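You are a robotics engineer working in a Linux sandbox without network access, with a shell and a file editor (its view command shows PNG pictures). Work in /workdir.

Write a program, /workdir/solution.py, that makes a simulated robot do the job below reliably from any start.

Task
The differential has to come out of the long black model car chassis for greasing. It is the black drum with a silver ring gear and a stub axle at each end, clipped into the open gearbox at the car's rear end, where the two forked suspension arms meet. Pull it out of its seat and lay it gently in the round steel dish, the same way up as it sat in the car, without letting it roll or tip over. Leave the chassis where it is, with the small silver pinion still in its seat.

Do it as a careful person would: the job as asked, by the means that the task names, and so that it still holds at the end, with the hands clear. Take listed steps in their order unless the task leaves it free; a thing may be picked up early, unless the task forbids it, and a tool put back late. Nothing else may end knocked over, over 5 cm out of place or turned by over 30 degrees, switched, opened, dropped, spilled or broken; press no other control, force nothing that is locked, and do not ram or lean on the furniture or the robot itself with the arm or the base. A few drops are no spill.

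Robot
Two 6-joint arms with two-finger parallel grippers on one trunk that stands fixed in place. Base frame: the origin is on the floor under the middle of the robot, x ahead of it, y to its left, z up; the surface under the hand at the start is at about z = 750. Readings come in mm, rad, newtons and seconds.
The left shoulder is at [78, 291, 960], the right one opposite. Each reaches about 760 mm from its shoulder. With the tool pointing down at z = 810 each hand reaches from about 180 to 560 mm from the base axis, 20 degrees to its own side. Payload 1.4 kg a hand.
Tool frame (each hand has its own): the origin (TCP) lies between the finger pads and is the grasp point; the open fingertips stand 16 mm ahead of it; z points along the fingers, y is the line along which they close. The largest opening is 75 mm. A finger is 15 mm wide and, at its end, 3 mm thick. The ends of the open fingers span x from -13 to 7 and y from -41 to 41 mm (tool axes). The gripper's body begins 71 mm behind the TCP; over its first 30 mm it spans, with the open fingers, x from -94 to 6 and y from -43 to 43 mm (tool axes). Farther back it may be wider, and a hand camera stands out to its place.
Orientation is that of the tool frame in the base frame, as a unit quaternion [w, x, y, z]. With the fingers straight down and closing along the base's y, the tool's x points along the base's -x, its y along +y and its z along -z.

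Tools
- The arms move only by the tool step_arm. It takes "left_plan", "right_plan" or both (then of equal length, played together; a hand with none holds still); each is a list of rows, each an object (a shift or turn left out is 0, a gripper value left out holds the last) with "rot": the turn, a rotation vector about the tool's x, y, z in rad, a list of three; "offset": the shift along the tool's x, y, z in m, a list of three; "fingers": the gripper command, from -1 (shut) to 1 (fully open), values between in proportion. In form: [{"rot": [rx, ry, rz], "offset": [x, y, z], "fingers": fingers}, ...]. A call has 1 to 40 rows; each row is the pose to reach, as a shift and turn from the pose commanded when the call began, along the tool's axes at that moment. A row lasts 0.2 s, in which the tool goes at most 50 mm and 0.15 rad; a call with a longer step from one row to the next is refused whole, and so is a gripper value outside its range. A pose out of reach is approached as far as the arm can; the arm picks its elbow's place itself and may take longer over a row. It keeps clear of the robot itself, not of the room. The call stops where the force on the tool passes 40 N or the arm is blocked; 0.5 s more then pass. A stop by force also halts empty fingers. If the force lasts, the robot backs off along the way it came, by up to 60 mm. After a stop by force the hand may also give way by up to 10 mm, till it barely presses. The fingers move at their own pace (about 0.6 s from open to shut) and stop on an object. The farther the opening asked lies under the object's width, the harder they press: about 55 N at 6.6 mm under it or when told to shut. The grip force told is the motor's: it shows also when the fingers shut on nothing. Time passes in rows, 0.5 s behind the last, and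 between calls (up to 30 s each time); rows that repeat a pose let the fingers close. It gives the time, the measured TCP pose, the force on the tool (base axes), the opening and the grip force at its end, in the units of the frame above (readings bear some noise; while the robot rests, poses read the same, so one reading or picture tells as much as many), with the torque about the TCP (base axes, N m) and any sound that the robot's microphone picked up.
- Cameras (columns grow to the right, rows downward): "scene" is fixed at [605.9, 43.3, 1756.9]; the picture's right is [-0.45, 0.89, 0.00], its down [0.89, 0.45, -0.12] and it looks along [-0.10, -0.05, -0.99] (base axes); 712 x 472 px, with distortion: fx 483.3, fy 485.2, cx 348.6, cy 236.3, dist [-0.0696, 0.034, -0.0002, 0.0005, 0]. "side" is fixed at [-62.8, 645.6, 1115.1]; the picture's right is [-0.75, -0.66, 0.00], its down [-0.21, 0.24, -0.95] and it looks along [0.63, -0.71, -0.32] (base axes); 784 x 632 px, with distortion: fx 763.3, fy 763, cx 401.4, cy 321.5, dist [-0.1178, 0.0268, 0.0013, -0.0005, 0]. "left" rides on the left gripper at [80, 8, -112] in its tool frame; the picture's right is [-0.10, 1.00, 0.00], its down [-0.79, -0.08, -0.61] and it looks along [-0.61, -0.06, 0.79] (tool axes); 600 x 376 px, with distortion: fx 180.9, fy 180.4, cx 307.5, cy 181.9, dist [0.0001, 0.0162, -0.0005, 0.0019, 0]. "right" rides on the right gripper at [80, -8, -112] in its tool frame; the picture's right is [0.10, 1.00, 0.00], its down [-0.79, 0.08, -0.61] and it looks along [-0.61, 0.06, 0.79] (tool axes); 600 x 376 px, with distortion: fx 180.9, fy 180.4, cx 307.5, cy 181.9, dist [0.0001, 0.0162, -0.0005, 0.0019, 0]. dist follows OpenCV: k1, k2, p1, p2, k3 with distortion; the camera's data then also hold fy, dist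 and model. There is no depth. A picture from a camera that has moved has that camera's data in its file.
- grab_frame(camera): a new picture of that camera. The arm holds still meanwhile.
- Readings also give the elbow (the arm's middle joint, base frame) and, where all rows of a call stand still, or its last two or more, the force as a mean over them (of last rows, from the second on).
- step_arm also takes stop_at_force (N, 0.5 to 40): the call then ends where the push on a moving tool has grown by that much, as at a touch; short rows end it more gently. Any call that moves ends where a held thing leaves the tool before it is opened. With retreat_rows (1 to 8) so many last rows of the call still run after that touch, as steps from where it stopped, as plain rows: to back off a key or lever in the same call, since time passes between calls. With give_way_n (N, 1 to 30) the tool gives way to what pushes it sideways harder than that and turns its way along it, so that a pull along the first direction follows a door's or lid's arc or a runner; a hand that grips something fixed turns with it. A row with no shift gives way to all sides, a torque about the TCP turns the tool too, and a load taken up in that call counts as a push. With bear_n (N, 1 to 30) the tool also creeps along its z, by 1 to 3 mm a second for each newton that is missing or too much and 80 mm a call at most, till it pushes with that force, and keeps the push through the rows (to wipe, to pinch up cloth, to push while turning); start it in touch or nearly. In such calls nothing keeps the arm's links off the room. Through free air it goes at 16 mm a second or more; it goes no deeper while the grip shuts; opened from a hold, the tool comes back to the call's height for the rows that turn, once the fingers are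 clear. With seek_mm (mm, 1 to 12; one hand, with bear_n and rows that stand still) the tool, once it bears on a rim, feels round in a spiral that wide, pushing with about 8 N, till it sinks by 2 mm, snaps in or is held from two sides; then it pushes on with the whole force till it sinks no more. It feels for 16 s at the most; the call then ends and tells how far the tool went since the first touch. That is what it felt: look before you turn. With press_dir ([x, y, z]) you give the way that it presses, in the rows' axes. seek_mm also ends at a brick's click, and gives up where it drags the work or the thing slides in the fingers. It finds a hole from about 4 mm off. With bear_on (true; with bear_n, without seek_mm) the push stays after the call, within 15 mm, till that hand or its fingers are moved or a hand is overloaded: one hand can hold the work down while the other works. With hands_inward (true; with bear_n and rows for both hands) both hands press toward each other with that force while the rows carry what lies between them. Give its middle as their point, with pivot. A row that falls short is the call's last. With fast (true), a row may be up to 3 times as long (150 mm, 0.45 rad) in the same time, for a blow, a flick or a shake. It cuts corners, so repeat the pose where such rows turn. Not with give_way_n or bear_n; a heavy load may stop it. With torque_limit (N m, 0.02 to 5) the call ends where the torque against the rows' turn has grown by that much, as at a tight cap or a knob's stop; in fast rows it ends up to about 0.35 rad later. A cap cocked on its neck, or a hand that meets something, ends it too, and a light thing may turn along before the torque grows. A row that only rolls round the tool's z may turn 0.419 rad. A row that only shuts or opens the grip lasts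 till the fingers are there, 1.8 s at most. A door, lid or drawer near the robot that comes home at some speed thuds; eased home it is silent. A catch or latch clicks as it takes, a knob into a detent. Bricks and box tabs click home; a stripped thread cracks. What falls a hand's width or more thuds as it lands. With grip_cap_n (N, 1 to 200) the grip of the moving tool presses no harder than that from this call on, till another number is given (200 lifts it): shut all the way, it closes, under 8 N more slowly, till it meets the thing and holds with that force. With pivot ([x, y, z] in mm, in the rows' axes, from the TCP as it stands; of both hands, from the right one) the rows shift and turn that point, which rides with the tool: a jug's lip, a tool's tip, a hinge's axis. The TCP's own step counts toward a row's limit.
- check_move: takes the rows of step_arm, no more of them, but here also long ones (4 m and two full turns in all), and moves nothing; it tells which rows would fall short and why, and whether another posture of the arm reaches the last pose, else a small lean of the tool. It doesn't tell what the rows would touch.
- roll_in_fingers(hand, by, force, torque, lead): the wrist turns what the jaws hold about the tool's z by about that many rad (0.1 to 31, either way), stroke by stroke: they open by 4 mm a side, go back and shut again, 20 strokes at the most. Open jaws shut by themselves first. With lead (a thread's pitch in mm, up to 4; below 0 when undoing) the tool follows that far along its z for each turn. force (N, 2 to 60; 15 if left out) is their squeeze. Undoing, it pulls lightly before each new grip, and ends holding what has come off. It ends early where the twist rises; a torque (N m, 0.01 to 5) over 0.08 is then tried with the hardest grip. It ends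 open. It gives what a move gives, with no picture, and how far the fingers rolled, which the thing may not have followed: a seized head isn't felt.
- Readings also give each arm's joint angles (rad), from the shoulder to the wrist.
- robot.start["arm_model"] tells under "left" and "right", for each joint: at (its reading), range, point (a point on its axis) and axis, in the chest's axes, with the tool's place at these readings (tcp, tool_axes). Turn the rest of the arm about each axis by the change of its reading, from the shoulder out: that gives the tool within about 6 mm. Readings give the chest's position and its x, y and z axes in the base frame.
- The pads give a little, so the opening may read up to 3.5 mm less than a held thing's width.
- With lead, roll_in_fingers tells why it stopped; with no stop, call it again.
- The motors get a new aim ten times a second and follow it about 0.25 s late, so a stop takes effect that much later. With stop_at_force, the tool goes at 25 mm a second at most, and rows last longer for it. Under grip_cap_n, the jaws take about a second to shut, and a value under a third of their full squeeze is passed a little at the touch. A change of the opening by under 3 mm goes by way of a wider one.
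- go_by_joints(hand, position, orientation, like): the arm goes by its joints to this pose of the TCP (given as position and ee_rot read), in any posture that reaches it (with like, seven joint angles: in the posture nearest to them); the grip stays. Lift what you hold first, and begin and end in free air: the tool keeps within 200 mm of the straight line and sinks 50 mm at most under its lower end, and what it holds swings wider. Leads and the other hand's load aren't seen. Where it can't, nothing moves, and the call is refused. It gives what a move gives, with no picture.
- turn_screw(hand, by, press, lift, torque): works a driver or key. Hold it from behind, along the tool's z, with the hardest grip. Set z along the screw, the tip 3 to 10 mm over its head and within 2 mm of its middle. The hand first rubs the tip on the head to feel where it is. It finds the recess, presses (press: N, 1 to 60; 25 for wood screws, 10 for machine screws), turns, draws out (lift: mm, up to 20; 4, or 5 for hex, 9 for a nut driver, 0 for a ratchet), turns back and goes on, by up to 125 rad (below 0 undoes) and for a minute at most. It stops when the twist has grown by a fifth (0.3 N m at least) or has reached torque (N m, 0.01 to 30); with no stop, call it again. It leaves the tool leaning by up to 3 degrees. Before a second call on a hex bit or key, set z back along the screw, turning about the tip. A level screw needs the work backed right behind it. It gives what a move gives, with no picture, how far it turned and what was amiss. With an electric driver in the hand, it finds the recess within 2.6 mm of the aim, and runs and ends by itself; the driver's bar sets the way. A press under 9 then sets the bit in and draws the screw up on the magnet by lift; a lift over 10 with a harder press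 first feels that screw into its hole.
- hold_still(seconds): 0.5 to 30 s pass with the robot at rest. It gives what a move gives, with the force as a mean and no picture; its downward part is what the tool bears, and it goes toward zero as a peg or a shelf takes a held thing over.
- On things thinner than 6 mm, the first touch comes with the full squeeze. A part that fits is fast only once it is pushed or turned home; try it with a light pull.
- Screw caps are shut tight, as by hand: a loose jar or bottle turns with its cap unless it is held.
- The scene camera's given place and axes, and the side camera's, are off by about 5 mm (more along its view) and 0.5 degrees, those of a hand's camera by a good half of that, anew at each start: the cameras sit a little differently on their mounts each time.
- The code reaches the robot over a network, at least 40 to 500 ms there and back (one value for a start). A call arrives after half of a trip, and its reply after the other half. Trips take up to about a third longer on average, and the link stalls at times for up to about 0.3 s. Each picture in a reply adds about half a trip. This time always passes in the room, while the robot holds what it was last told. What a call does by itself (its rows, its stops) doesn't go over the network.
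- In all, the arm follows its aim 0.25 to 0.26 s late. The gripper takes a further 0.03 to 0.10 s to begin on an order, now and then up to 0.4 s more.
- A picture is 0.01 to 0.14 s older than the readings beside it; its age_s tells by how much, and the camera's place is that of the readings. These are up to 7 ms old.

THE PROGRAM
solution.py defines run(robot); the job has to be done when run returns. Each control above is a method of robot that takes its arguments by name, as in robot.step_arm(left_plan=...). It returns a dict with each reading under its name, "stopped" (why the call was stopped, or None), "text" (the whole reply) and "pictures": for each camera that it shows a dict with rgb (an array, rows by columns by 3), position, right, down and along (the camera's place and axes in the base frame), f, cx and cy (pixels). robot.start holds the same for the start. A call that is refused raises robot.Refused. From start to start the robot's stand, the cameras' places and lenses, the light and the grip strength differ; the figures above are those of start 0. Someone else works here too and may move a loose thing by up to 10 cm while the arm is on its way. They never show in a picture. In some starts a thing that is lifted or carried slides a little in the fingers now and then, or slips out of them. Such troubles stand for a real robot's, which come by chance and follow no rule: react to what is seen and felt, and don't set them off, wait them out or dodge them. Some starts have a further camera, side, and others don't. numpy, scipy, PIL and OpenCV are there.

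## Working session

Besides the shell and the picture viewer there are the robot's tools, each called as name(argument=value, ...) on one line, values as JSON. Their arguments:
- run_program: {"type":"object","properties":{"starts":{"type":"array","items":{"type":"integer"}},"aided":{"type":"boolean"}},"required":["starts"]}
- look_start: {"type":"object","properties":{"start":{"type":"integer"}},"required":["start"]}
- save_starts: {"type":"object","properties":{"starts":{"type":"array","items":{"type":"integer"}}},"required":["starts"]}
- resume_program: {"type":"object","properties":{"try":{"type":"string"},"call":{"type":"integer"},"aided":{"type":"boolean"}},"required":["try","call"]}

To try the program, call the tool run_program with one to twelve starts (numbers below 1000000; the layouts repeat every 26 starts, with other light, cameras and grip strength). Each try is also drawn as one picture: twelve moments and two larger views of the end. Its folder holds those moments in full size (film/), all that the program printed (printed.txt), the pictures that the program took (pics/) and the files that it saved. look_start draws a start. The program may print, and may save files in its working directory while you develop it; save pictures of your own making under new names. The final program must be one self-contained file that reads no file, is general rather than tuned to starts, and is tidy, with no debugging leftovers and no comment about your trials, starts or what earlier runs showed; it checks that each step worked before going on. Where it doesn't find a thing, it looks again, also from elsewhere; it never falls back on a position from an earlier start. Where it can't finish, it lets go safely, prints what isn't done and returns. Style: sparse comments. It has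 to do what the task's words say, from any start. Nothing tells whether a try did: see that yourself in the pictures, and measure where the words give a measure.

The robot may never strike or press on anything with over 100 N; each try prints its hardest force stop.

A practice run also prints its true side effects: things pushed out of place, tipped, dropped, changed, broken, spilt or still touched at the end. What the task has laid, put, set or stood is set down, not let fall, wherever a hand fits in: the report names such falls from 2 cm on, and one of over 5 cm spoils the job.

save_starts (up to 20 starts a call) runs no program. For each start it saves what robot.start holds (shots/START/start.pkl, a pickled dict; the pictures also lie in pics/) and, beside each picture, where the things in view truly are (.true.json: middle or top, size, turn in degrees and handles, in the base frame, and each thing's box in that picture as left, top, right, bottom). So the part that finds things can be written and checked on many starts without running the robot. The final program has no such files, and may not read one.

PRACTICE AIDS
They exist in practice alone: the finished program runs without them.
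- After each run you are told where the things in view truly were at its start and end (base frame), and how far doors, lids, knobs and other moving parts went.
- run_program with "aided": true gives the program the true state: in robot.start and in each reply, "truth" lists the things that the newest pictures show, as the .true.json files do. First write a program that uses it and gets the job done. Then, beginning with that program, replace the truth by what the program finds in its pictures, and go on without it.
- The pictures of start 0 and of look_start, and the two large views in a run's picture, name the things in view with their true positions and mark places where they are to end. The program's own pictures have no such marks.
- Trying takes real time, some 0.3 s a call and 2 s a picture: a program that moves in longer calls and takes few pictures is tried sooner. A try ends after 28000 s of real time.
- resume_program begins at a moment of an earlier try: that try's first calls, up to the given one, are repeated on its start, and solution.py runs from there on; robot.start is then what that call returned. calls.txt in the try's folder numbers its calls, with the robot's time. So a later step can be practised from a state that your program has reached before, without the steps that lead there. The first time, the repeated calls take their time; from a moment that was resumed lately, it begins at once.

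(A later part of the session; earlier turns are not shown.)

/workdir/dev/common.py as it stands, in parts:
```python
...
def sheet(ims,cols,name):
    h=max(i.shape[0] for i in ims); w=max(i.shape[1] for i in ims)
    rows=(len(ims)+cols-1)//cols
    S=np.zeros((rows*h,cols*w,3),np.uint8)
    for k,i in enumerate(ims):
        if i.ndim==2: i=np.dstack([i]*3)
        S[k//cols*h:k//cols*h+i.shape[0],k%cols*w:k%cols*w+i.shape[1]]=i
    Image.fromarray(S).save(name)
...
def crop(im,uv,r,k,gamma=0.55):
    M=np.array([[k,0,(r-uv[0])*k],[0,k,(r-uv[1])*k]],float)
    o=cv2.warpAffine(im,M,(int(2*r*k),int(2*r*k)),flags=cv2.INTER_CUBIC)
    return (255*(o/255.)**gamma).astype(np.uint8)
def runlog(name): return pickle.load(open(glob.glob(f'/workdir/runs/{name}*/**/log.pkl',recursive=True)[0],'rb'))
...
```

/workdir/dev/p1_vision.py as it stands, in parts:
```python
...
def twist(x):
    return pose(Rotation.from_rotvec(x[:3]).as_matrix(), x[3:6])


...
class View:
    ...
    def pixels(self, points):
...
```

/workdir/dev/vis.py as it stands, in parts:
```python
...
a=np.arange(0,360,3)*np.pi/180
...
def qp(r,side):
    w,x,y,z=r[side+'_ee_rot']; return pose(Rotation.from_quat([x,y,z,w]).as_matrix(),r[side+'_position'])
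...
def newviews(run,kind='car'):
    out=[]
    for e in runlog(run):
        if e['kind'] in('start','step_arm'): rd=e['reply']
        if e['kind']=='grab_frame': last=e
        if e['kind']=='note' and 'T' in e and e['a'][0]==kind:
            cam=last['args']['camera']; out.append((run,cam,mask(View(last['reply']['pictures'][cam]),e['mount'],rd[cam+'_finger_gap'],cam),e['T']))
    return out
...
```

run_program(starts=[22,24,25,26], aided=true)

```text
start 22: the program ran to its end; ended at 324 s after 273 calls; force stops 0; side effects: differential tipped; picture: runs/025_start22/film.png
truly, at the start (base frame, mm): model car chassis middle [642.0, 20.0, 766.0], turned -90.0 degrees; steel parts dish middle [330.0, 200.0, 760.0], turned -90.0 degrees; steel washer middle [348.0, 222.0, 755.0], turned -90.0 degrees; steel washer middle [327.0, 226.0, 755.0], turned -50.0 degrees; left suspension arm middle [453.0, 67.0, 777.0], turned to -0.0 degrees (shut 0.0, open 22.0); right suspension arm middle [452.0, -29.0, 779.0], turned to -0.0 degrees (shut 0.0, open 22.0); crown gear middle [456.0, 25.0, 782.0], turned to -0.0 degrees (shut 0.0, open 360.0); differential middle [456.0, 22.0, 782.0], turned -90.0 degrees; pinion shaft middle [481.0, 21.0, 782.0], turned to -0.0 degrees (shut 0.0, open 360.0); pinion in its bearings middle [482.0, 21.0, 782.0], turned -90.0 degrees; small screwdriver middle [536.0, 364.0, 758.0], turned 7.0 degrees; drive shaft middle [528.0, -340.0, 753.0], turned -94.0 degrees; 3 mm silver hex key middle [512.0, 409.0, 751.0], turned -10.0 degrees; 2 mm black hex key middle [600.0, 125.0, 751.0], turned -102.0 degrees; wheel nut middle [465.0, -415.0, 780.0], turned -70.0 degrees; drive shaft middle [550.0, -340.0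, 753.0], turned -84.0 degrees
truly, at the end (base frame, mm): model car chassis middle [635.0, 7.0, 766.0], turned -102.0 degrees; steel parts dish middle [330.0, 200.0, 760.0], turned -90.0 degrees; steel washer middle [327.0, 226.0, 755.0], turned -50.0 degrees; steel washer middle [348.0, 222.0, 755.0], turned -90.0 degrees; small screwdriver middle [536.0, 364.0, 758.0], turned 7.0 degrees; crown gear middle [377.0, 113.0, 765.0], turned to 4.6 degrees (shut 0.0, open 360.0); differential middle [378.0, 111.0, 764.0], turned -67.0 degrees; right suspension arm middle [439.0, 0.0, 779.0], turned to -0.0 degrees (shut 0.0, open 22.0); 3 mm silver hex key middle [512.0, 409.0, 751.0], turned -10.0 degrees; hub carrier middle [468.0, -414.0, 766.0], turned -70.0 degrees; drive shaft middle [528.0, -340.0, 753.0], turned -94.0 degrees; left suspension arm middle [460.0, 93.0, 777.0], turned to -0.0 degrees (shut 0.0, open 22.0); pinion shaft middle [478.0, 42.0, 782.0], turned to 5.4 degrees (shut 0.0, open 360.0); pinion in its bearings middle [479.0, 42.0, 782.0], turned -102.0 degrees; drive shaft middle [550.0, -340.0, 753.0], turned -84.0 degrees; hub carrier middle [467.0, -462.0, 766.0], turned -120.0 degrees
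truly, parts that move: left suspension arm turns from 0 (shut) to 22 (open) degrees: -0 at the start, -0 to -0 on the way, -0 at the end; right suspension arm turns from 0 (shut) to 22 (open) degrees: -0 at the start, -0 to -0 on the way, -0 at the end; crown gear turns from 0 (shut) to 360 (open) degrees: -0 at the start, -1.1 to 6.5 on the way, 4.6 at the end; pinion shaft turns from 0 (shut) to 360 (open) degrees: -0 at the start, -0 to 5.4 on the way, 5.4 at the end; parts scale tare button slides from 0 (shut) to 2 (open) mm: -0 at the start, -0 to -0 on the way, -0 at the end
Trying again, as the left arm forced drop.
Trying again, as the left hand does not settle on its place.
Trying again, as the fingers have missed their hold.
Trying again, as the left hand does not settle on its place.
Trying again, as the left camera has lost the differential.
Trying again, as the differential is not to be found.
Trying again, as the differential is not to be found.
Trying again, as the differential is not to be found.
Not done: the differential is not laid in the dish, as the differential is not to be found.

start 24: the program ran to its end; ended at 369 s after 256 calls; force stops 0; side effects: none; picture: runs/025_start24/film.png
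truly, at the start (base frame, mm): model car chassis middle [642.0, 20.0, 766.0], turned -90.0 degrees; steel parts dish middle [330.0, 200.0, 760.0], turned -90.0 degrees; steel washer middle [348.0, 222.0, 755.0], turned -90.0 degrees; steel washer middle [327.0, 226.0, 755.0], turned -50.0 degrees; left suspension arm middle [453.0, 67.0, 777.0], turned to -0.0 degrees (shut 0.0, open 22.0); crown gear middle [456.0, 25.0, 782.0], turned to -0.0 degrees (shut 0.0, open 360.0); differential middle [456.0, 22.0, 782.0], turned -90.0 degrees; pinion shaft middle [481.0, 21.0, 782.0], turned to -0.0 degrees (shut 0.0, open 360.0); pinion in its bearings middle [482.0, 21.0, 782.0], turned -90.0 degrees; right suspension arm middle [452.0, -29.0, 779.0], turned to -0.0 degrees (shut 0.0, open 22.0); small screwdriver middle [536.0, 364.0, 758.0], turned 7.0 degrees; 2 mm black hex key middle [600.0, 125.0, 751.0], turned -102.0 degrees; 3 mm silver hex key middle [512.0, 409.0, 751.0], turned -10.0 degrees; white cap middle [610.0, 311.0, 758.0], turned 39.0 degrees; thread lock tube middle [629.0, 288.0, 756.0], turned 39.0 degrees; cocktail stick middle [673.0, 292.0, 751.0], turned -18.0 degrees
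truly, at the end (base frame, mm): model car chassis middle [656.0, 0.0, 766.0], turned -100.0 degrees; steel parts dish middle [330.0, 201.0, 760.0], turned -90.0 degrees; steel washer middle [326.0, 227.0, 755.0], turned -49.0 degrees; steel washer middle [348.0, 223.0, 755.0], turned -90.0 degrees; crown gear middle [336.0, 203.0, 769.0], turned to 2.0 degrees (shut 0.0, open 360.0); differential middle [336.0, 200.0, 768.0], turned -89.0 degrees; small screwdriver middle [536.0, 364.0, 758.0], turned 7.0 degrees; 3 mm silver hex key middle [512.0, 409.0, 751.0], turned -10.0 degrees; right suspension arm middle [460.0, -14.0, 779.0], turned to -0.0 degrees (shut 0.0, open 22.0); wheel nut middle [465.0, -415.0, 780.0], turned -70.0 degrees; hub carrier middle [468.0, -414.0, 766.0], turned -70.0 degrees; drive shaft middle [528.0, -340.0, 753.0], turned -94.0 degrees; left suspension arm middle [478.0, 80.0, 777.0], turned to -0.0 degrees (shut 0.0, open 22.0); drive shaft middle [550.0, -340.0, 753.0], turned -84.0 degrees; pinion shaft middle [498.0, 30.0, 782.0], turned to 22.7 degrees (shut 0.0, open 360.0); pinion in its bearings middle [499.0, 30.0, 782.0], turned -100.0 degrees
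truly, parts that move: left suspension arm turns from 0 (shut) to 22 (open) degrees: -0 at the start, -0 to 0.7 on the way, -0 at the end; crown gear turns from 0 (shut) to 360 (open) degrees: -0 at the start, -0.5 to 2.6 on the way, 2 at the end; pinion shaft turns from 0 (shut) to 360 (open) degrees: -0 at the start, -0.3 to 22.7 on the way, 22.7 at the end; right suspension arm turns from 0 (shut) to 22 (open) degrees: -0 at the start, -0 to -0 on the way, -0 at the end; parts scale tare button slides from 0 (shut) to 2 (open) mm: -0 at the start, -0 to -0 on the way, -0 at the end
Trying again, as the left arm forced drop.
Trying again, as the left hand does not settle on its place.
The differential lies in the dish.

start 25: the program ran to its end; ended at 535 s after 378 calls; force stops 0; side effects: none; picture: runs/025_start25/film.png
truly, at the start (base frame, mm): model car chassis middle [642.0, 20.0, 766.0], turned -90.0 degrees; steel parts dish middle [330.0, 200.0, 760.0], turned -90.0 degrees; steel washer middle [327.0, 226.0, 755.0], turned -50.0 degrees; steel washer middle [348.0, 222.0, 755.0], turned -90.0 degrees; left suspension arm middle [453.0, 67.0, 777.0], turned to -0.0 degrees (shut 0.0, open 22.0); right suspension arm middle [452.0, -29.0, 779.0], turned to -0.0 degrees (shut 0.0, open 22.0); crown gear middle [456.0, 25.0, 782.0], turned to -0.0 degrees (shut 0.0, open 360.0); pinion shaft middle [481.0, 21.0, 782.0], turned to -0.0 degrees (shut 0.0, open 360.0); pinion in its bearings middle [482.0, 21.0, 782.0], turned -90.0 degrees; 2 mm black hex key middle [600.0, 125.0, 751.0], turned -102.0 degrees; small screwdriver middle [536.0, 364.0, 758.0], turned 7.0 degrees; drive shaft middle [528.0, -340.0, 753.0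], turned -94.0 degrees; wheel nut middle [465.0, -415.0, 780.0], turned -70.0 degrees; drive shaft middle [550.0, -340.0, 753.0], turned -84.0 degrees; 3 mm silver hex key middle [512.0, 409.0, 751.0], turned -10.0 degrees; hub carrier middle [468.0, -414.0, 766.0], turned -70.0 degrees
truly, at the end (base frame, mm): model car chassis middle [642.0, 20.0, 766.0], turned -90.0 degrees; steel parts dish middle [332.0, 196.0, 760.0], turned -87.0 degrees; steel washer middle [327.0, 223.0, 755.0], turned -48.0 degrees; steel washer middle [349.0, 220.0, 755.0], turned -87.0 degrees; crown gear middle [336.0, 199.0, 769.0], turned to 5.1 degrees (shut 0.0, open 360.0); differential middle [336.0, 196.0, 768.0], turned -89.0 degrees; small screwdriver middle [536.0, 364.0, 758.0], turned 7.0 degrees; 3 mm silver hex key middle [512.0, 409.0, 751.0], turned -10.0 degrees; right suspension arm middle [452.0, -29.0, 779.0], turned to -0.0 degrees (shut 0.0, open 22.0); wheel nut middle [465.0, -415.0, 780.0], turned -70.0 degrees; hub carrier middle [468.0, -414.0, 766.0], turned -70.0 degrees; drive shaft middle [528.0, -340.0, 753.0], turned -94.0 degrees; pinion shaft middle [481.0, 20.0, 782.0], turned to 0.2 degrees (shut 0.0, open 360.0); pinion in its bearings middle [482.0, 20.0, 782.0], turned -90.0 degrees; left suspension arm middle [453.0, 67.0, 777.0], turned to -0.0 degrees (shut 0.0, open 22.0); drive shaft middle [550.0, -340.0, 753.0], turned -84.0 degrees
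truly, parts that move: left suspension arm turns from 0 (shut) to 22 (open) degrees: -0 at the start, -0 to -0 on the way, -0 at the end; right suspension arm turns from 0 (shut) to 22 (open) degrees: -0 at the start, -0 to -0 on the way, -0 at the end; crown gear turns from 0 (shut) to 360 (open) degrees: -0 at the start, -0.8 to 7.2 on the way, 5.1 at the end; pinion shaft turns from 0 (shut) to 360 (open) degrees: -0 at the start, -0 to 0.2 on the way, 0.2 at the end; parts scale tare button slides from 0 (shut) to 2 (open) mm: -0 at the start, -0 to -0 on the way, -0 at the end
Trying again, as the left arm forced drop.
Trying again, as the differential sits askew in the fingers.
Trying again, as the left arm stopped in row 8 (left hand): the held thing left the tool; the commanded pose is now the measured one.
Trying again, as the left arm stopped in row 11 (left hand): the held thing left the tool; the commanded pose is now the measured one.
The differential lies in the dish.

start 26: the program ran to its end; ended at 198 s after 151 calls; force stops 0; side effects: none; picture: runs/025_start26/film.png
truly, at the start (base frame, mm): model car chassis middle [642.0, 70.0, 766.0], turned -90.0 degrees; steel parts dish middle [330.0, 250.0, 760.0], turned -90.0 degrees; steel washer middle [348.0, 272.0, 755.0], turned -90.0 degrees; left suspension arm middle [453.0, 117.0, 777.0], turned to -0.0 degrees (shut 0.0, open 22.0); steel washer middle [327.0, 276.0, 755.0], turned -50.0 degrees; crown gear middle [456.0, 75.0, 782.0], turned to -0.0 degrees (shut 0.0, open 360.0); differential middle [456.0, 72.0, 782.0], turned -90.0 degrees; right suspension arm middle [452.0, 21.0, 779.0], turned to -0.0 degrees (shut 0.0, open 22.0); pinion shaft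 middle [481.0, 71.0, 782.0], turned to -0.0 degrees (shut 0.0, open 360.0); pinion in its bearings middle [482.0, 71.0, 782.0], turned -90.0 degrees; 2 mm black hex key middle [600.0, 175.0, 751.0], turned -102.0 degrees; small screwdriver middle [536.0, 414.0, 758.0], turned 7.0 degrees; drive shaft middle [528.0, -290.0, 753.0], turned -94.0 degrees; drive shaft middle [550.0, -290.0, 753.0], turned -84.0 degrees; 3 mm silver hex key middle [512.0, 459.0, 751.0], turned -10.0 degrees; white cap middle [610.0, 361.0, 758.0], turned 39.0 degrees
truly, at the end (base frame, mm): model car chassis middle [641.0, 69.0, 766.0], turned -90.0 degrees; steel parts dish middle [330.0, 250.0, 760.0], turned -90.0 degrees; steel washer middle [327.0, 276.0, 755.0], turned -50.0 degrees; crown gear middle [334.0, 252.0, 769.0], turned to 4.1 degrees (shut 0.0, open 360.0); differential middle [334.0, 249.0, 768.0], turned -90.0 degrees; steel washer middle [348.0, 272.0, 755.0], turned -90.0 degrees; small screwdriver middle [536.0, 414.0, 758.0], turned 7.0 degrees; hub carrier middle [468.0, -364.0, 766.0], turned -70.0 degrees; 3 mm silver hex key middle [512.0, 459.0, 751.0], turned -10.0 degrees; left suspension arm middle [452.0, 116.0, 777.0], turned to -0.0 degrees (shut 0.0, open 22.0); drive shaft middle [528.0, -290.0, 753.0], turned -94.0 degrees; right suspension arm middle [451.0, 21.0, 779.0], turned to -0.0 degrees (shut 0.0, open 22.0); hub carrier middle [467.0, -412.0, 766.0], turned -120.0 degrees; drive shaft middle [550.0, -290.0, 753.0], turned -84.0 degrees; pinion shaft middle [480.0, 70.0, 782.0], turned to 0.1 degrees (shut 0.0, open 360.0); pinion in its bearings middle [481.0, 70.0, 782.0], turned -90.0 degrees
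truly, parts that move: left suspension arm turns from 0 (shut) to 22 (open) degrees: -0 at the start, -0 to -0 on the way, -0 at the end; crown gear turns from 0 (shut) to 360 (open) degrees: -0 at the start, -0 to 6.5 on the way, 4.1 at the end; right suspension arm turns from 0 (shut) to 22 (open) degrees: -0 at the start, -0 to -0 on the way, -0 at the end; pinion shaft turns from 0 (shut) to 360 (open) degrees: -0 at the start, -0 to 0.2 on the way, 0.1 at the end
Trying again, as the left arm forced drop.
The differential lies in the dish.
```

```bash
cd /workdir; cat > dev/n.sh <<'E'
for r in "$@"; do echo "== $r"; grep -v " car \| pull \| lower \| found \| dish 0" /workdir/runs/$r/notes.txt | sed -n '/DROP\|TROUBLE/,$p' | awk -v t=${T:-0.3} '!/ diff / || $3<t' | sed 's/the commanded pose is now the measured one//' | cut -c1-170; done
E
bash dev/n.sh 025_start22 025_start24 025_start25 025_start26
```

```text
== 025_start22
62.6 DROP at 13 of 25 
66.2 !! [] forced drop 
66.2 TROUBLE the left arm forced drop TRUE [391 102 764] yaw -6 rise 17 roll 1
75.2 changes [[400.0, 93.0, 769.0], [468.0, 31.0, 769.0]] [0.367000013589859, 0.06400000303983688] TRUE [391 102 764] yaw -6 rise 17 roll 1
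78.4 rest [14.2, -1.0, -8.2, 393.5, 89.9, 769.0] rolled 18.45 14.9 TRUE [391 102 764] yaw -6 rise 17 roll 1
78.4 plan grip [0.0, -0.0, 81.8, 393.9, 92.7, 780.5] 
104.5 TROUBLE the left hand does not settle on its place TRUE [391 103 764] yaw -6 rise 16 roll -2
114.3 changes [[401.0, 93.0, 769.0], [447.0, 93.0, 769.0], [439.0, -31.0, 769.0]] [0.47200000286102295, 0.4390000104904175, 0.3269999921321869, 0.16200000047683716, 0.017
117.5 rest [12.1, -0.3, -2.5, 388.6, 91.1, 769.2] rolled -11.69 3.2 TRUE [386 103 764] yaw 0 rise 16 roll -14
117.5 plan grip [0.0, -0.0, 87.5, 388.8, 94.0, 780.5] 
133.1 PICK 0.0 [-1.6, -1.7, 0.3, 9.3, -4.2, 7.8] TRUE [395 112 764] yaw -2 rise 17 roll 0
133.1 TROUBLE the fingers have missed their hold TRUE [395 112 764] yaw -2 rise 17 roll 0
134.6 !! ["left hand out of reach, approached as far as the arm can: row 1 (row 1: the arm can't take that pose from this posture; short by 0.0 mm and 0.052 rad)"] None 
142.0 changes [[446.0, 96.0, 769.0], [412.0, 100.0, 769.0], [440.0, -30.0, 769.0]] [0.5130000114440918, 0.49900001287460327, 0.3580000102519989, 0.16699999570846558, 0.15
145.2 rest [12.9, -0.4, -3.8, 398.7, 102.2, 759.7] rolled 7.38 10.58 TRUE [395 112 764] yaw -1 rise 16 roll -4
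145.2 plan grip [0.0, -0.0, 86.2, 398.9, 105.1, 771.0] 
169.1 TROUBLE the left hand does not settle on its place TRUE [395 112 764] yaw -1 rise 16 roll -4
178.7 changes [[443.0, 101.0, 769.0], [435.0, -27.0, 769.0], [525.0, 117.0, 769.0]] [0.6370000243186951, 0.4740000069141388, 0.21199999749660492, 0.1720000058412552, 0.15
182.0 diff 0.08 [-4.7, -25.8, -107.7, 21.8, -39.4, 42.1] rise 9 
185.8 diff 0.09 [-7.4, -0.1, -0.5, 23.1, -30.1, 44.6] rise 9 
189.8 diff -0.25 [-8.3, -2.9, -12.6, 3.8, 6.6, 13.2] rise 8 
193.3 diff 0.12 [3.4, 2.1, 6.3, 13.5, -34.1, 49.1] rise 20 
197.4 diff 0.02 [-10.6, 8.0, 39.3, -48.3, 20.9, 3.0] rise 5 
200.7 diff -0.34 [18.4, 27.5, 53.6, 3.5, 2.8, 19.6] rise 37 
204.0 diff 0.05 [0.8, 34.3, 107.8, 63.6, 22.5, -3.8] rise 18 
204.0 rest [20.4, 1.2, 6.5, 409.6, 54.8, 813.3] rolled -27.89 -17.3 TRUE [378 111 764] yaw 22 rise 16 roll -69
204.0 plan grip [0.0, 0.0, -83.4, 408.6, 63.4, 825.4] 
207.3 diff 0.06 [-0.2, 0.1, 0.4, 31.6, 4.1, 35.5] rise 20 
209.5 diff -0.65 [-0.9, -0.9, -2.6, 15.1, -4.2, 0.3] rise 19 
209.5 TROUBLE the left camera has lost the differential TRUE [378 111 764] yaw 22 rise 16 roll -69
220.5 changes [[451.0, 97.0, 769.0], [437.0, -27.0, 769.0], [525.0, 117.0, 769.0]] [0.6449999809265137, 0.6169999837875366, 0.2409999966621399, 0.2150000035762787, 0.1570
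223.7 diff 0.04 [4.1, -43.6, -116.2, 35.9, -48.6, 26.9] rise 24 
227.3 diff -0.09 [20.7, 77.0, 104.8, -11.8, -7.4, -15.9] rise 55 
230.3 diff -0.0 [5.5, -44.1, -111.7, 22.7, -43.4, 40.0] rise 26 
234.5 diff -0.02 [9.6, 36.1, 84.4, 62.7, 25.9, 7.0] rise 29 
237.4 !! ['left hand out of reach, approached as far as the arm can: row 3 (row 3: joint 4 at its end (1 is at the shoulder); short by 4.0 mm and 0.0 rad)'] None 
237.4 diff -0.34 [19.0, 6.0, 12.0, -2.3, -9.6, 9.1] rise 36 
240.6 diff 0.04 [11.3, -55.7, -110.4, 59.3, 12.0, 0.2] rise 36 
244.8 !! ['left hand out of reach, approached as far as the arm can: row 2 (row 2: joint 4 at its end (1 is at the shoulder); short by 8.0 mm and 0.0 rad)'] None 
251.6 changes [[451.0, 97.0, 769.0], [437.0, -27.0, 769.0], [525.0, 117.0, 769.0]] [0.6349999904632568, 0.6159999966621399, 0.23600000143051147, 0.2160000056028366, 0.156
254.9 diff 0.0 [-19.7, -3.2, -25.7, 25.5, -42.4, 50.5] rise -3 
258.0 diff 0.0 [-7.5, 2.5, 10.6, 23.1, -42.1, 56.2] rise 9 
262.1 diff 0.0 [13.2, -53.8, -103.5, 66.6, 11.0, 6.3] rise 37 
264.9 diff -0.01 [14.3, -56.0, -103.3, 64.9, 12.6, 4.8] rise 39 
276.5 changes [[451.0, 97.0, 769.0], [437.0, -27.0, 769.0], [525.0, 117.0, 769.0]] [0.6349999904632568, 0.6169999837875366, 0.23600000143051147, 0.2150000035762787, 0.157
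279.7 diff -0.07 [-0.3, -43.6, -170.3, 40.1, -48.9, 44.6] rise 11 
282.7 diff -0.15 [-0.1, -48.3, -163.9, 38.0, -47.1, 42.2] rise 15 
286.9 diff -0.12 [-0.8, -21.6, -72.8, 53.8, 14.6, 19.4] rise 16 
289.9 diff -0.26 [-0.7, -22.5, -75.5, 49.3, 15.4, 18.3] rise 16 
301.3 changes [[451.0, 97.0, 769.0], [437.0, -27.0, 769.0], [525.0, 117.0, 769.0]] [0.6349999904632568, 0.6169999837875366, 0.23600000143051147, 0.2150000035762787, 0.157
304.6 diff 0.05 [-8.0, 0.8, 3.5, 24.4, -42.5, 58.1] rise 9 
307.6 diff -0.02 [-26.1, -0.1, -1.6, 24.7, -41.8, 52.3] rise -9 
311.7 diff -0.08 [0.1, -22.4, -73.1, 51.0, 16.9, 19.7] rise 17 
314.8 diff -0.17 [8.2, -32.8, -80.5, 57.3, 10.2, 6.4] rise 27 
== 025_start24
81.4 DROP at 18 of 26 
86.4 !! [] forced drop 
86.4 TROUBLE the left arm forced drop TRUE [423  98 764] yaw -80 rise 16 roll -105
96.4 changes [[414.0, 98.0, 769.0], [454.0, 40.0, 769.0], [322.0, 386.0, 769.0]] [0.15700000524520874, 0.05400000140070915, 0.024000000208616257] TRUE [423  98 764] yaw -
100.9 diff 0.23 [-3.5, -20.8, -78.3, 9.3, 3.0, -1.8] rise 12 
104.6 diff -0.1 [-6.1, 20.6, 88.8, 9.4, 58.4, 12.7] rise 9 
110.2 diff -0.59 [8.8, 47.7, 107.1, 22.3, 32.4, 12.1] rise 31 
115.0 diff -0.32 [25.4, 38.9, 62.8, -28.7, -23.6, -25.1] rise 46 
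119.5 rest [11.9, -10.2, -81.1, 417.0, 96.3, 770.6] rolled 240.4 -118.12 TRUE [423  98 764] yaw -81 rise 16 roll -110
119.5 plan grip [0.0, -0.0, 8.4, 419.8, 96.7, 782.1] 
126.5 diff 0.25 [-0.2, 0.0, 0.1, 0.6, -0.8, -0.4] rise 13 
128.6 diff 0.17 [-0.0, 0.1, 0.4, -0.4, 0.4, -0.7] rise 13 
130.8 diff 0.12 [-1.1, -0.2, -0.7, -0.3, 0.2, 2.4] rise 12 
132.9 diff 0.17 [-0.5, 0.1, 0.6, -1.1, -0.2, -0.7] rise 11 
135.5 diff 0.17 [-0.1, -0.1, -0.3, 0.3, 0.8, -0.6] rise 11 
137.9 diff 0.15 [0.2, -0.0, -0.1, 0.0, 0.5, -1.7] rise 11 
140.4 diff 0.25 [-0.4, 0.1, 0.3, 0.0, -0.8, 1.6] rise 11 
142.6 diff 0.19 [-0.1, 0.0, 0.1, 0.5, 0.1, 0.2] rise 11 
144.9 diff 0.19 [-0.4, -0.0, -0.1, -0.5, 0.3, -0.4] rise 11 
147.1 diff 0.12 [-0.1, 0.1, 0.3, 0.3, -0.1, -1.0] rise 11 
149.4 diff 0.13 [-0.2, -0.0, -0.0, -0.2, -0.2, -0.1] rise 10 
151.6 diff 0.12 [0.6, -0.0, -0.1, -0.2, 0.8, -2.2] rise 11 
151.6 TROUBLE the left hand does not settle on its place TRUE [423  98 764] yaw -80 rise 16 roll -110
154.5 !! ["left hand out of reach, approached as far as the arm can: row 1 (row 1: the arm can't take that pose from this posture; short by 0.0 mm and 0.052 rad)"] None 
162.6 changes [[426.0, 117.0, 769.0], [438.0, -15.0, 769.0], [518.0, 129.0, 769.0]] [0.7910000085830688, 0.5199999809265137, 0.5199999809265137, 0.3089999854564667, 0.204
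166.9 rest [18.0, -9.8, -56.4, 412.9, 144.2, 779.2] rolled -69.6 172.28 TRUE [419 147 764] yaw -56 rise 16 roll 89
166.9 plan grip [0.0, -0.0, 33.0, 415.1, 145.6, 791.2] 
188.7 PICK 32.2 [-0.2, -0.3, -0.1, 1.6, 1.1, -1.5] TRUE [420 146 764] yaw -56 rise 17 roll 89
188.7 yaw 0 162.0 
218.9 aside [0.8, 1.2, 0.2, 1.4, -1.4, -4.6] TRUE [459 252 765] yaw 0 rise 11 roll 80
227.9 rest [10.4, -0.0, -0.1, 455.7, 248.5, 767.2] rolled -4.6 158.25 TRUE [457 250 764] yaw 3 rise 17 roll 68
242.1 ROLL 129.25 False TRUE [457 250 764] yaw 3 rise 17 roll 68
242.1 sights [(-8, -1), (-22, -1), (-37, 2), (-51, -3), (-62, -1), (-73, -3)] 
242.1 plan grip [14.9, 15.6, -0.3, 457.2, 245.7, 772.7] 
248.2 !! ['left hand out of reach, approached as far as the arm can: row 3 (row 3: joint 4 at its end (1 is at the shoulder); short by 14.0 mm and 0.035 rad)'] None 
259.6 PICK 61.5 [0.3, -0.2, 0.0, 1.6, 0.7, -1.0] TRUE [457 249 764] yaw 2 rise 16 roll 70
259.6 yaw 0 78.0 
283.6 aside [-0.1, -0.8, -0.0, -2.4, -0.4, 0.9] TRUE [462 251 765] yaw 0 rise 9 roll 19
291.1 rest [10.9, -0.1, -1.4, 459.5, 246.5, 766.4] rolled -0.12 78.82 TRUE [461 248 764] yaw 1 rise 16 roll 18
305.1 ROLL 18.82 True TRUE [461 248 764] yaw 1 rise 16 roll 18
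305.1 sights [(-10, -2), (-22, -3), (-33, 72), (-43, 56), (-51, -8), (-60, -1)] 
305.1 plan grip [13.0, -2.4, -3.5, 459.5, 242.3, 773.0] 
326.2 PICK 61.6 [-0.2, -0.1, 0.2, -0.8, -0.4, -2.0] TRUE [461 246 764] yaw 1 rise 16 roll 19
326.2 yaw 0 0.0 
355.7 laid [9.0, -0.5, 0.1, 5.0, 1.7, -0.2] TRUE [336 202 769] yaw 1 rise 10 roll 0
362.4 rest [12.5, -0.4, -3.4, 332.3, 196.6, 768.5] rolled 6.24 7.44 TRUE [336 200 768] yaw 1 rise 16 roll 0
368.4 end (np.float64(17.324579117873935), np.True_, np.False_, np.True_) TRUE [336 200 768] yaw 1 rise 16 roll 0
== 025_start25
72.3 DROP at 23 of 26 
78.2 !! [] forced drop 
78.2 TROUBLE the left arm forced drop TRUE [343 190 775] yaw -1 rise -31 roll 0
87.9 changes [[336.0, 193.0, 769.0], [268.0, 383.0, 769.0], [444.0, 33.0, 769.0]] [0.41200000047683716, 0.08900000154972076, 0.028999999165534973] TRUE [343 190 775] yaw 
91.9 diff 0.17 [-8.6, -11.6, -150.8, -5.2, 8.4, 19.1] rise -8 
96.5 diff -0.45 [-7.4, 21.3, 137.6, 40.9, 55.8, -16.4] rise 0 
102.6 diff -0.28 [-0.4, 44.7, 167.7, 64.8, -16.7, -13.8] rise 12 
106.9 diff 0.19 [-5.1, -24.2, -150.4, 7.3, 3.4, 15.9] rise 1 
115.7 diff -0.59 [13.1, -1.8, -4.1, -10.2, -50.4, 30.9] rise 30 
120.3 rest [-15.2, -0.2, 1.7, 336.3, 192.3, 796.2] rolled -14.38 -15.4 TRUE [343 190 775] yaw -1 rise -31 roll 0
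120.3 plan grip [-0.0, -0.0, -88.3, 336.0, 201.1, 804.6] 
139.2 PICK 32.2 [0.0, 0.3, 0.2, -1.1, 0.6, -1.8] TRUE [342 190 775] yaw 0 rise -31 roll 0
139.2 TROUBLE the differential sits askew in the fingers TRUE [342 190 775] yaw 0 rise -31 roll 0
141.4 !! [] stopped in row 8 (left hand): the held thing left the tool;  
141.4 TROUBLE the left arm stopped in row 8 (left hand): the held thing left the tool;  TRUE [342 185 768] yaw 13 rise 16 roll 1
154.3 changes [[344.0, 178.0, 769.0], [276.0, 374.0, 769.0], [444.0, 32.0, 769.0]] [0.4950000047683716, 0.23800000548362732, 0.028999999165534973, 0.023000000044703484] T
158.4 rest [10.8, 0.9, 9.3, 341.0, 176.6, 772.6] rolled -39.5 -53.56 TRUE [342 185 768] yaw 13 rise 16 roll 1
158.4 plan grip [0.0, 0.0, -80.7, 339.6, 185.3, 783.7] 
178.3 PICK 32.2 [0.6, 0.1, -0.1, -0.7, 0.6, -2.5] TRUE [342 185 768] yaw 13 rise 17 roll 1
178.3 yaw 0 -42.0 
210.6 aside [0.5, 0.0, 0.2, 0.2, 0.5, 5.9] TRUE [460 251 765] yaw -2 rise 13 roll 10
219.5 rest [13.1, 1.7, 14.3, 444.0, 246.3, 767.6] rolled -52.01 -94.07 TRUE [444 247 764] yaw 16 rise 16 roll -53
232.8 ROLL -87.07 False TRUE [444 247 764] yaw 16 rise 16 roll -53
232.8 sights [(-4, 1), (-16, 3), (-30, 3), (-43, 14), (-54, 12), (-65, 4)] 
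232.8 plan grip [18.3, -29.9, 9.0, 438.3, 240.2, 779.0] 
250.5 PICK 61.2 [0.1, -0.5, -0.3, 2.3, -1.3, 2.6] TRUE [445 246 764] yaw 15 rise 17 roll -50
250.5 yaw 0 -36.0 
257.4 !! ['left hand out of reach, approached as far as the arm can: row 2 (row 2: joint 4 at its end (1 is at the shoulder); short by 3.0 mm and 0.052 rad)'] None 
258.4 !! ['left hand out of reach, approached as far as the arm can: row 1 (row 1: joint 4 at its end (1 is at the shoulder); short by 3.0 mm and 0.052 rad)'] None 
282.7 aside [-0.0, -0.4, -0.5, 6.5, 0.2, 4.5] TRUE [451 252 765] yaw -1 rise 9 roll 0
287.6 !! ['left hand out of reach, approached as far as the arm can: row 2 (row 2: joint 4 at its end (1 is at the shoulder); short by 8.0 mm and 0.0 rad)'] None 
289.1 rest [13.5, -0.6, -4.7, 452.6, 243.6, 767.9] rolled 7.52 -29.54 TRUE [452 246 764] yaw -2 rise 16 roll 0
302.3 ROLL -2.54 True TRUE [452 246 764] yaw -2 rise 16 roll 0
302.3 sights [(-10, 2), (-21, -4), (-33, -1), (-43, -4), (-51, 57), (-59, 74)] 
302.3 plan grip [14.2, -20.6, -8.3, 449.6, 239.3, 780.1] 
320.0 PICK 61.4 [-0.3, -0.6, -0.1, 2.6, -0.7, 1.0] TRUE [455 244 764] yaw -3 rise 17 roll -4
320.0 yaw 0 0.0 
323.4 !! [] stopped in row 11 (left hand): the held thing left the tool;  
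323.4 TROUBLE the left arm stopped in row 11 (left hand): the held thing left the tool;  TRUE [440 248 764] yaw 7 rise 17 roll -21
334.2 changes [[439.0, 242.0, 769.0], [257.0, 390.0, 769.0]] [0.4259999990463257, 0.02199999988079071] TRUE [440 248 764] yaw 7 rise 17 roll -21
338.3 rest [11.3, 0.3, 3.4, 441.6, 242.7, 766.0] rolled -28.65 -30.05 TRUE [440 248 764] yaw 7 rise 17 roll -21
338.3 plan grip [0.0, 0.0, -86.6, 441.0, 251.6, 777.1] 
358.2 PICK 32.4 [0.2, 0.7, -0.6, -3.3, 0.7, -5.0] TRUE [438 247 764] yaw 8 rise 17 roll -21
358.2 yaw 0 -18.0 
387.4 aside [0.1, 0.0, -0.0, 0.7, 3.1, 7.4] TRUE [463 249 765] yaw 0 rise 10 roll -13
396.2 rest [12.5, 0.0, 0.4, 460.4, 241.4, 766.1] rolled -9.28 -27.73 TRUE [460 243 764] yaw 3 rise 17 roll -20
409.6 ROLL -43.73 False TRUE [460 243 764] yaw 3 rise 17 roll -20
409.6 sights [(-10, -1), (-22, -1), (-36, 1), (-48, -4), (-57, -2), (-66, 13)] 
409.6 plan grip [12.4, -32.4, -8.4, 456.3, 236.3, 777.7] 
428.7 PICK 61.2 [0.6, -1.3, 0.9, 5.6, 0.9, 2.4] TRUE [466 244 764] yaw 3 rise 17 roll -24
428.7 yaw 0 0.0 
453.9 aside [0.0, -0.1, -0.0, -0.3, 0.2, -0.4] TRUE [461 251 766] yaw -1 rise 8 roll 26
460.8 rest [13.9, -0.3, -2.8, 459.3, 243.9, 768.0] rolled 0.42 -0.21 TRUE [459 246 764] yaw 0 rise 16 roll 19
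474.1 ROLL 14.79 True TRUE [459 246 764] yaw 0 rise 16 roll 19
474.1 sights [(-9, -2), (-21, -3), (-35, 66), (-46, 67), (-55, -5), (-63, -2)] 
474.1 plan grip [14.4, -8.6, -5.7, 457.5, 239.3, 780.7] 
491.8 PICK 61.4 [-0.4, -0.1, 0.0, 1.4, -0.4, -0.2] TRUE [459 245 764] yaw -1 rise 16 roll 14
491.8 yaw 0 0.0 
521.8 laid [9.0, -0.8, -0.2, 4.4, 2.8, -0.6] TRUE [337 199 769] yaw 0 rise 10 roll 0
528.2 rest [14.3, -0.5, -3.7, 333.3, 188.1, 773.6] rolled 2.62 1.3 TRUE [336 196 768] yaw 0 rise 16 roll 0
534.1 end (np.float64(4.0), np.True_, np.False_, np.True_) TRUE [336 196 768] yaw 0 rise 16 roll 0
== 025_start26
64.0 DROP at 14 of 26 
67.9 !! [] forced drop 
67.9 TROUBLE the left arm forced drop TRUE [387 158 764] yaw 0 rise 16 roll 0
76.9 changes [[389.0, 150.0, 769.0], [453.0, 78.0, 769.0], [189.0, 394.0, 769.0]] [0.2930000126361847, 0.06199999898672104, 0.020999999716877937] TRUE [387 158 764] yaw 0
80.3 rest [14.2, -0.3, -2.6, 389.0, 152.1, 769.6] rolled 5.07 1.89 TRUE [387 158 764] yaw 0 rise 16 roll 0
80.3 plan grip [0.0, -0.0, 87.4, 389.1, 154.9, 781.1] 
98.2 PICK 32.1 [0.0, 0.2, -0.3, -0.4, -0.4, -2.3] TRUE [387 158 764] yaw -1 rise 16 roll 0
98.2 yaw 0 0.0 
127.0 aside [0.2, 0.2, 0.2, -0.7, -0.9, 1.8] TRUE [461 297 765] yaw 0 rise 10 roll -4
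135.6 rest [15.5, -0.4, -3.1, 462.9, 290.2, 768.4] rolled 6.42 4.21 TRUE [463 292 764] yaw -1 rise 16 roll -4
146.7 ROLL -2.79 True TRUE [463 292 764] yaw -1 rise 16 roll -4
146.7 sights [(-11, -1), (-23, -4), (-35, -2), (-45, 13), (-54, 90), (-63, 79)] 
146.7 plan grip [16.0, -20.3, -5.9, 456.0, 289.4, 783.1] 
161.6 PICK 61.5 [-0.0, -0.2, -0.3, 0.4, -0.1, -1.1] TRUE [462 291 764] yaw -1 rise 17 roll 0
161.6 yaw 0 0.0 
186.0 laid [8.9, -0.3, -0.1, 1.9, 3.5, 0.9] TRUE [334 253 769] yaw 0 rise 8 roll 0
192.0 rest [14.9, -0.4, -3.1, 333.6, 244.5, 775.9] rolled 6.57 4.27 TRUE [334 249 768] yaw 0 rise 16 roll 0
197.4 end (np.float64(4.0), np.True_, np.False_, np.True_) TRUE [334 249 768] yaw 0 rise 16 roll 0
```

```bash
cd /workdir/dev; cat > t.py <<'E'
from vis import *
import sys
for run in ['025_start22','025_start24','025_start26','025_start25','024_start19']:
    L=runlog(run); P=qp(L[0]['reply'],'left'); aim=P.copy(); line=[]
    for e in L:
        if e['kind']=='step_arm':
            r=e['reply']; P=qp(r,'left')
            if 'left_plan' in e['args']:
                row=e['args']['left_plan'][-1]; old=aim; aim=aim@twist(np.r_[row['rot'],np.multiply(row['offset'],1000)])
                if r['stopped'] or 'out of reach' in r['text']: aim=P.copy(); line.append('R')
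                d=aim[2,3]-old[2,3]
                if abs(d+2)>.01 and abs(d)>.01: line.append('%d:%d'%(round(d),round(aim[2,3]-P[2,3])))
        if e['kind']=='note' and e['a'][0] in('GRIP','PICK','TROUBLE','aside','laid','plan grip'):
            if e['a'][0]!='plan grip': print(run[-2:],' '.join(line[-14:]),e['a'][0],str(e['a'][1])[:28])
            line=[]
E
python3 t.py
```

```text
22 -65:0 -12:-4 -27:8 -6:5 -12:-1 -6:-5 -14:-7 -10:-8 GRIP 61.4
22 4:-3 4:0 4:4 4:7 4:9 4:10 13:11 17:11 1:10 R -3:0 TROUBLE the left arm forced drop
22 -21:0 -22:-8 -8:-6 -17:-6 0:-5 -10:-12 -7:-18 -6:-24 -7:-30 -8:-37 -8:-45 -7:-52 -6:-57 TROUBLE the left hand does not settl
22 -11:0 -20:-8 -27:-8 -11:-9 -11:-12 -3:-15 PICK 0.0
22  TROUBLE the fingers have missed thei
22 -30:21 11:17 -23:14 -15:6 -9:-1 -7:-8 -7:-14 -7:-20 -7:-26 -7:-33 -7:-39 TROUBLE the left hand does not settl
22 34:15 22:15 TROUBLE the left camera has lost the
22 -33:19 -14:15 R -12:0 12:9 TROUBLE the differential is not to b
22 R -3:0 17:-26 -24:-17 TROUBLE the differential is not to b
22 24:-14 -14:-15 TROUBLE the differential is not to b
24 -64:0 -12:-6 -34:-9 -24:-8 -8:-7 2:-5 2:-4 -8:-8 -4:-6 -5:-6 -1:-6 GRIP 61.5
24 4:-2 4:1 4:5 4:8 4:11 4:11 13:12 17:13 1:11 R -4:0 TROUBLE the left arm forced drop
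24 -14:-1 -27:-9 -8:-8 -18:-6 4:-7 -12:-14 -8:-22 -9:-30 -6:-35 -6:-40 -6:-46 -6:-52 -6:-58 TROUBLE the left hand does not settl
24 5:56 17:64 9:64 -15:56 -8:57 -10:56 -11:54 -2:54 PICK 32.2
24 50:67 13:67 0:64 -43:55 -9:56 12:56 aside [0.8, 1.2, 0.2, 1.4, -1.4, -
24 23:52 R -46:0 9:-4 -15:-5 -13:-14 -9:-15 PICK 61.5
24 13:-2 12:3 5:-2 -8:-8 -6:-9 4:-9 aside [-0.1, -0.8, -0.0, -2.4, -0.
24 27:-9 -33:-10 -18:-12 -2:-7 5:-2 -6:-6 -15:-13 -7:-12 PICK 61.6
24 55:2 14:3 1:-1 -28:-6 -18:-3 -4:-5 4:-4 laid [9.0, -0.5, 0.1, 5.0, 1.7, -
26 -64:2 -12:-2 -25:-6 -24:-7 -9:-8 -10:-7 -7:-7 GRIP 61.3
26 4:-3 4:1 4:4 4:6 4:9 4:10 13:8 14:11 3:11 R -3:0 TROUBLE the left arm forced drop
26 -21:0 -23:-6 -5:-7 -19:-8 -13:-6 -9:-6 0:-5 PICK 32.1
26 56:4 8:4 0:-2 -47:-6 -3:-6 4:-8 aside [0.2, 0.2, 0.2, -0.7, -0.9, 
26 34:-5 -33:-6 -19:-9 -3:-7 -10:-7 -11:-8 -1:-8 PICK 61.5
26 56:5 13:6 1:2 -26:-3 -19:-3 -8:-3 4:-3 laid [8.9, -0.3, -0.1, 1.9, 3.5, 
25 -103:-2 -12:-3 -27:-8 -26:-7 -8:-5 -7:-4 -7:-7 -3:-6 GRIP 61.7
25 4:-2 4:2 4:4 4:7 4:10 4:11 13:12 17:12 1:12 R -3:0 TROUBLE the left arm forced drop
25 4:0 -40:-6 -12:-4 -15:-4 -12:-5 -12:-5 0:-5 PICK 32.2
25  TROUBLE the differential sits askew 
25 R 37:0 TROUBLE the left arm stopped in row 
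25 -17:3 -32:-2 -20:-3 1:-1 -9:-2 -11:-2 0:-1 PICK 32.2
25 58:6 7:7 -1:1 -46:-3 -4:-2 4:-3 aside [0.5, 0.0, 0.2, 0.2, 0.5, 5.
25 36:2 -26:2 -18:-2 -4:2 -9:-2 -14:-5 -4:-8 PICK 61.2
25 16:7 15:11 5:9 R -12:0 R -1:0 4:-10 aside [-0.0, -0.4, -0.5, 6.5, 0.2,
25 33:-16 -46:-19 -20:-20 -1:-19 -11:-19 -10:-21 -2:-23 PICK 61.4
25 R 63:0 TROUBLE the left arm stopped in row 
25 -13:5 -25:-4 -25:-3 3:-1 -8:-5 -15:-5 0:-1 PICK 32.4
25 24:10 11:8 -3:-1 -12:-3 -1:-2 4:-3 aside [0.1, 0.0, -0.0, 0.7, 3.1, 7
25 36:1 -25:1 -18:-2 -2:4 -7:-2 -6:1 -8:-3 -4:-6 PICK 61.2
25 15:7 14:11 5:0 -13:0 -1:0 4:-3 aside [0.0, -0.1, -0.0, -0.3, 0.2,
25 31:0 -32:-1 -17:-3 -1:1 -7:-3 -16:-4 -1:-5 PICK 61.4
25 57:12 17:11 -1:7 -25:3 -17:4 -8:2 4:1 laid [9.0, -0.8, -0.2, 4.4, 2.8, 
19 -141:-3 -12:-4 -28:-6 -24:-7 -10:-6 -8:-6 -8:-6 GRIP 61.5
19 4:-2 4:1 4:5 4:8 4:10 4:10 13:11 16:10 0:10 R -3:0 TROUBLE the left arm stopped: forced
19 -20:0 -28:-7 -23:-8 -2:4 12:0 -14:-5 -6:-8 -4:-8 0:2 11:2 -4:-7 -16:0 6:1 PICK 32.3
19 59:5 4:5 -1:0 -45:-8 -8:-7 4:-8 aside [-0.2, 0.3, -0.1, -0.3, 0.7,
19 13:3 40:3 TROUBLE the differential is not wher
19 -16:1 -20:-1 -19:-10 -11:-10 -7:-7 4:-5 -9:-6 -1:-6 PICK 32.3
19 16:5 11:5 0:4 -3:3 -1:2 4:-9 aside [1.1, -0.6, -0.2, -2.4, -3.8
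19 30:0 -21:-8 -9:-8 -16:-7 -11:-8 -1:-8 -10:-10 -2:-11 PICK 61.5
19 55:4 16:5 1:-2 TROUBLE the left camera has lost the
19 -7:-2 -29:3 -6:2 -9:-4 -7:-3 12:-3 TROUBLE the left camera has lost the
19 50:4 7:4 -1:-2 TROUBLE the left camera has lost the
19 -6:-4 TROUBLE the left camera has lost the
19 -2:-4 TROUBLE the left camera has lost the
19 0:-3 TROUBLE the left camera has lost the
```

```bash
cd /workdir/dev; cat > t.py <<'E'
from vis import *
ims=[]
for run in ('025_start26','025_start25'):
    vs=[x for x in newviews(run) if x[1]=='left']
    for k in (0,2):
        v=vs[k][2]; c=v.pixels(vs[k][3][:3,3]); ims.append(crop(v.lens['rgb'],c+[0,8],110,3.2,0.5))
sheet(ims,2,'/tmp/a.png')
E
python3 t.py
```

```text
(no output)
```

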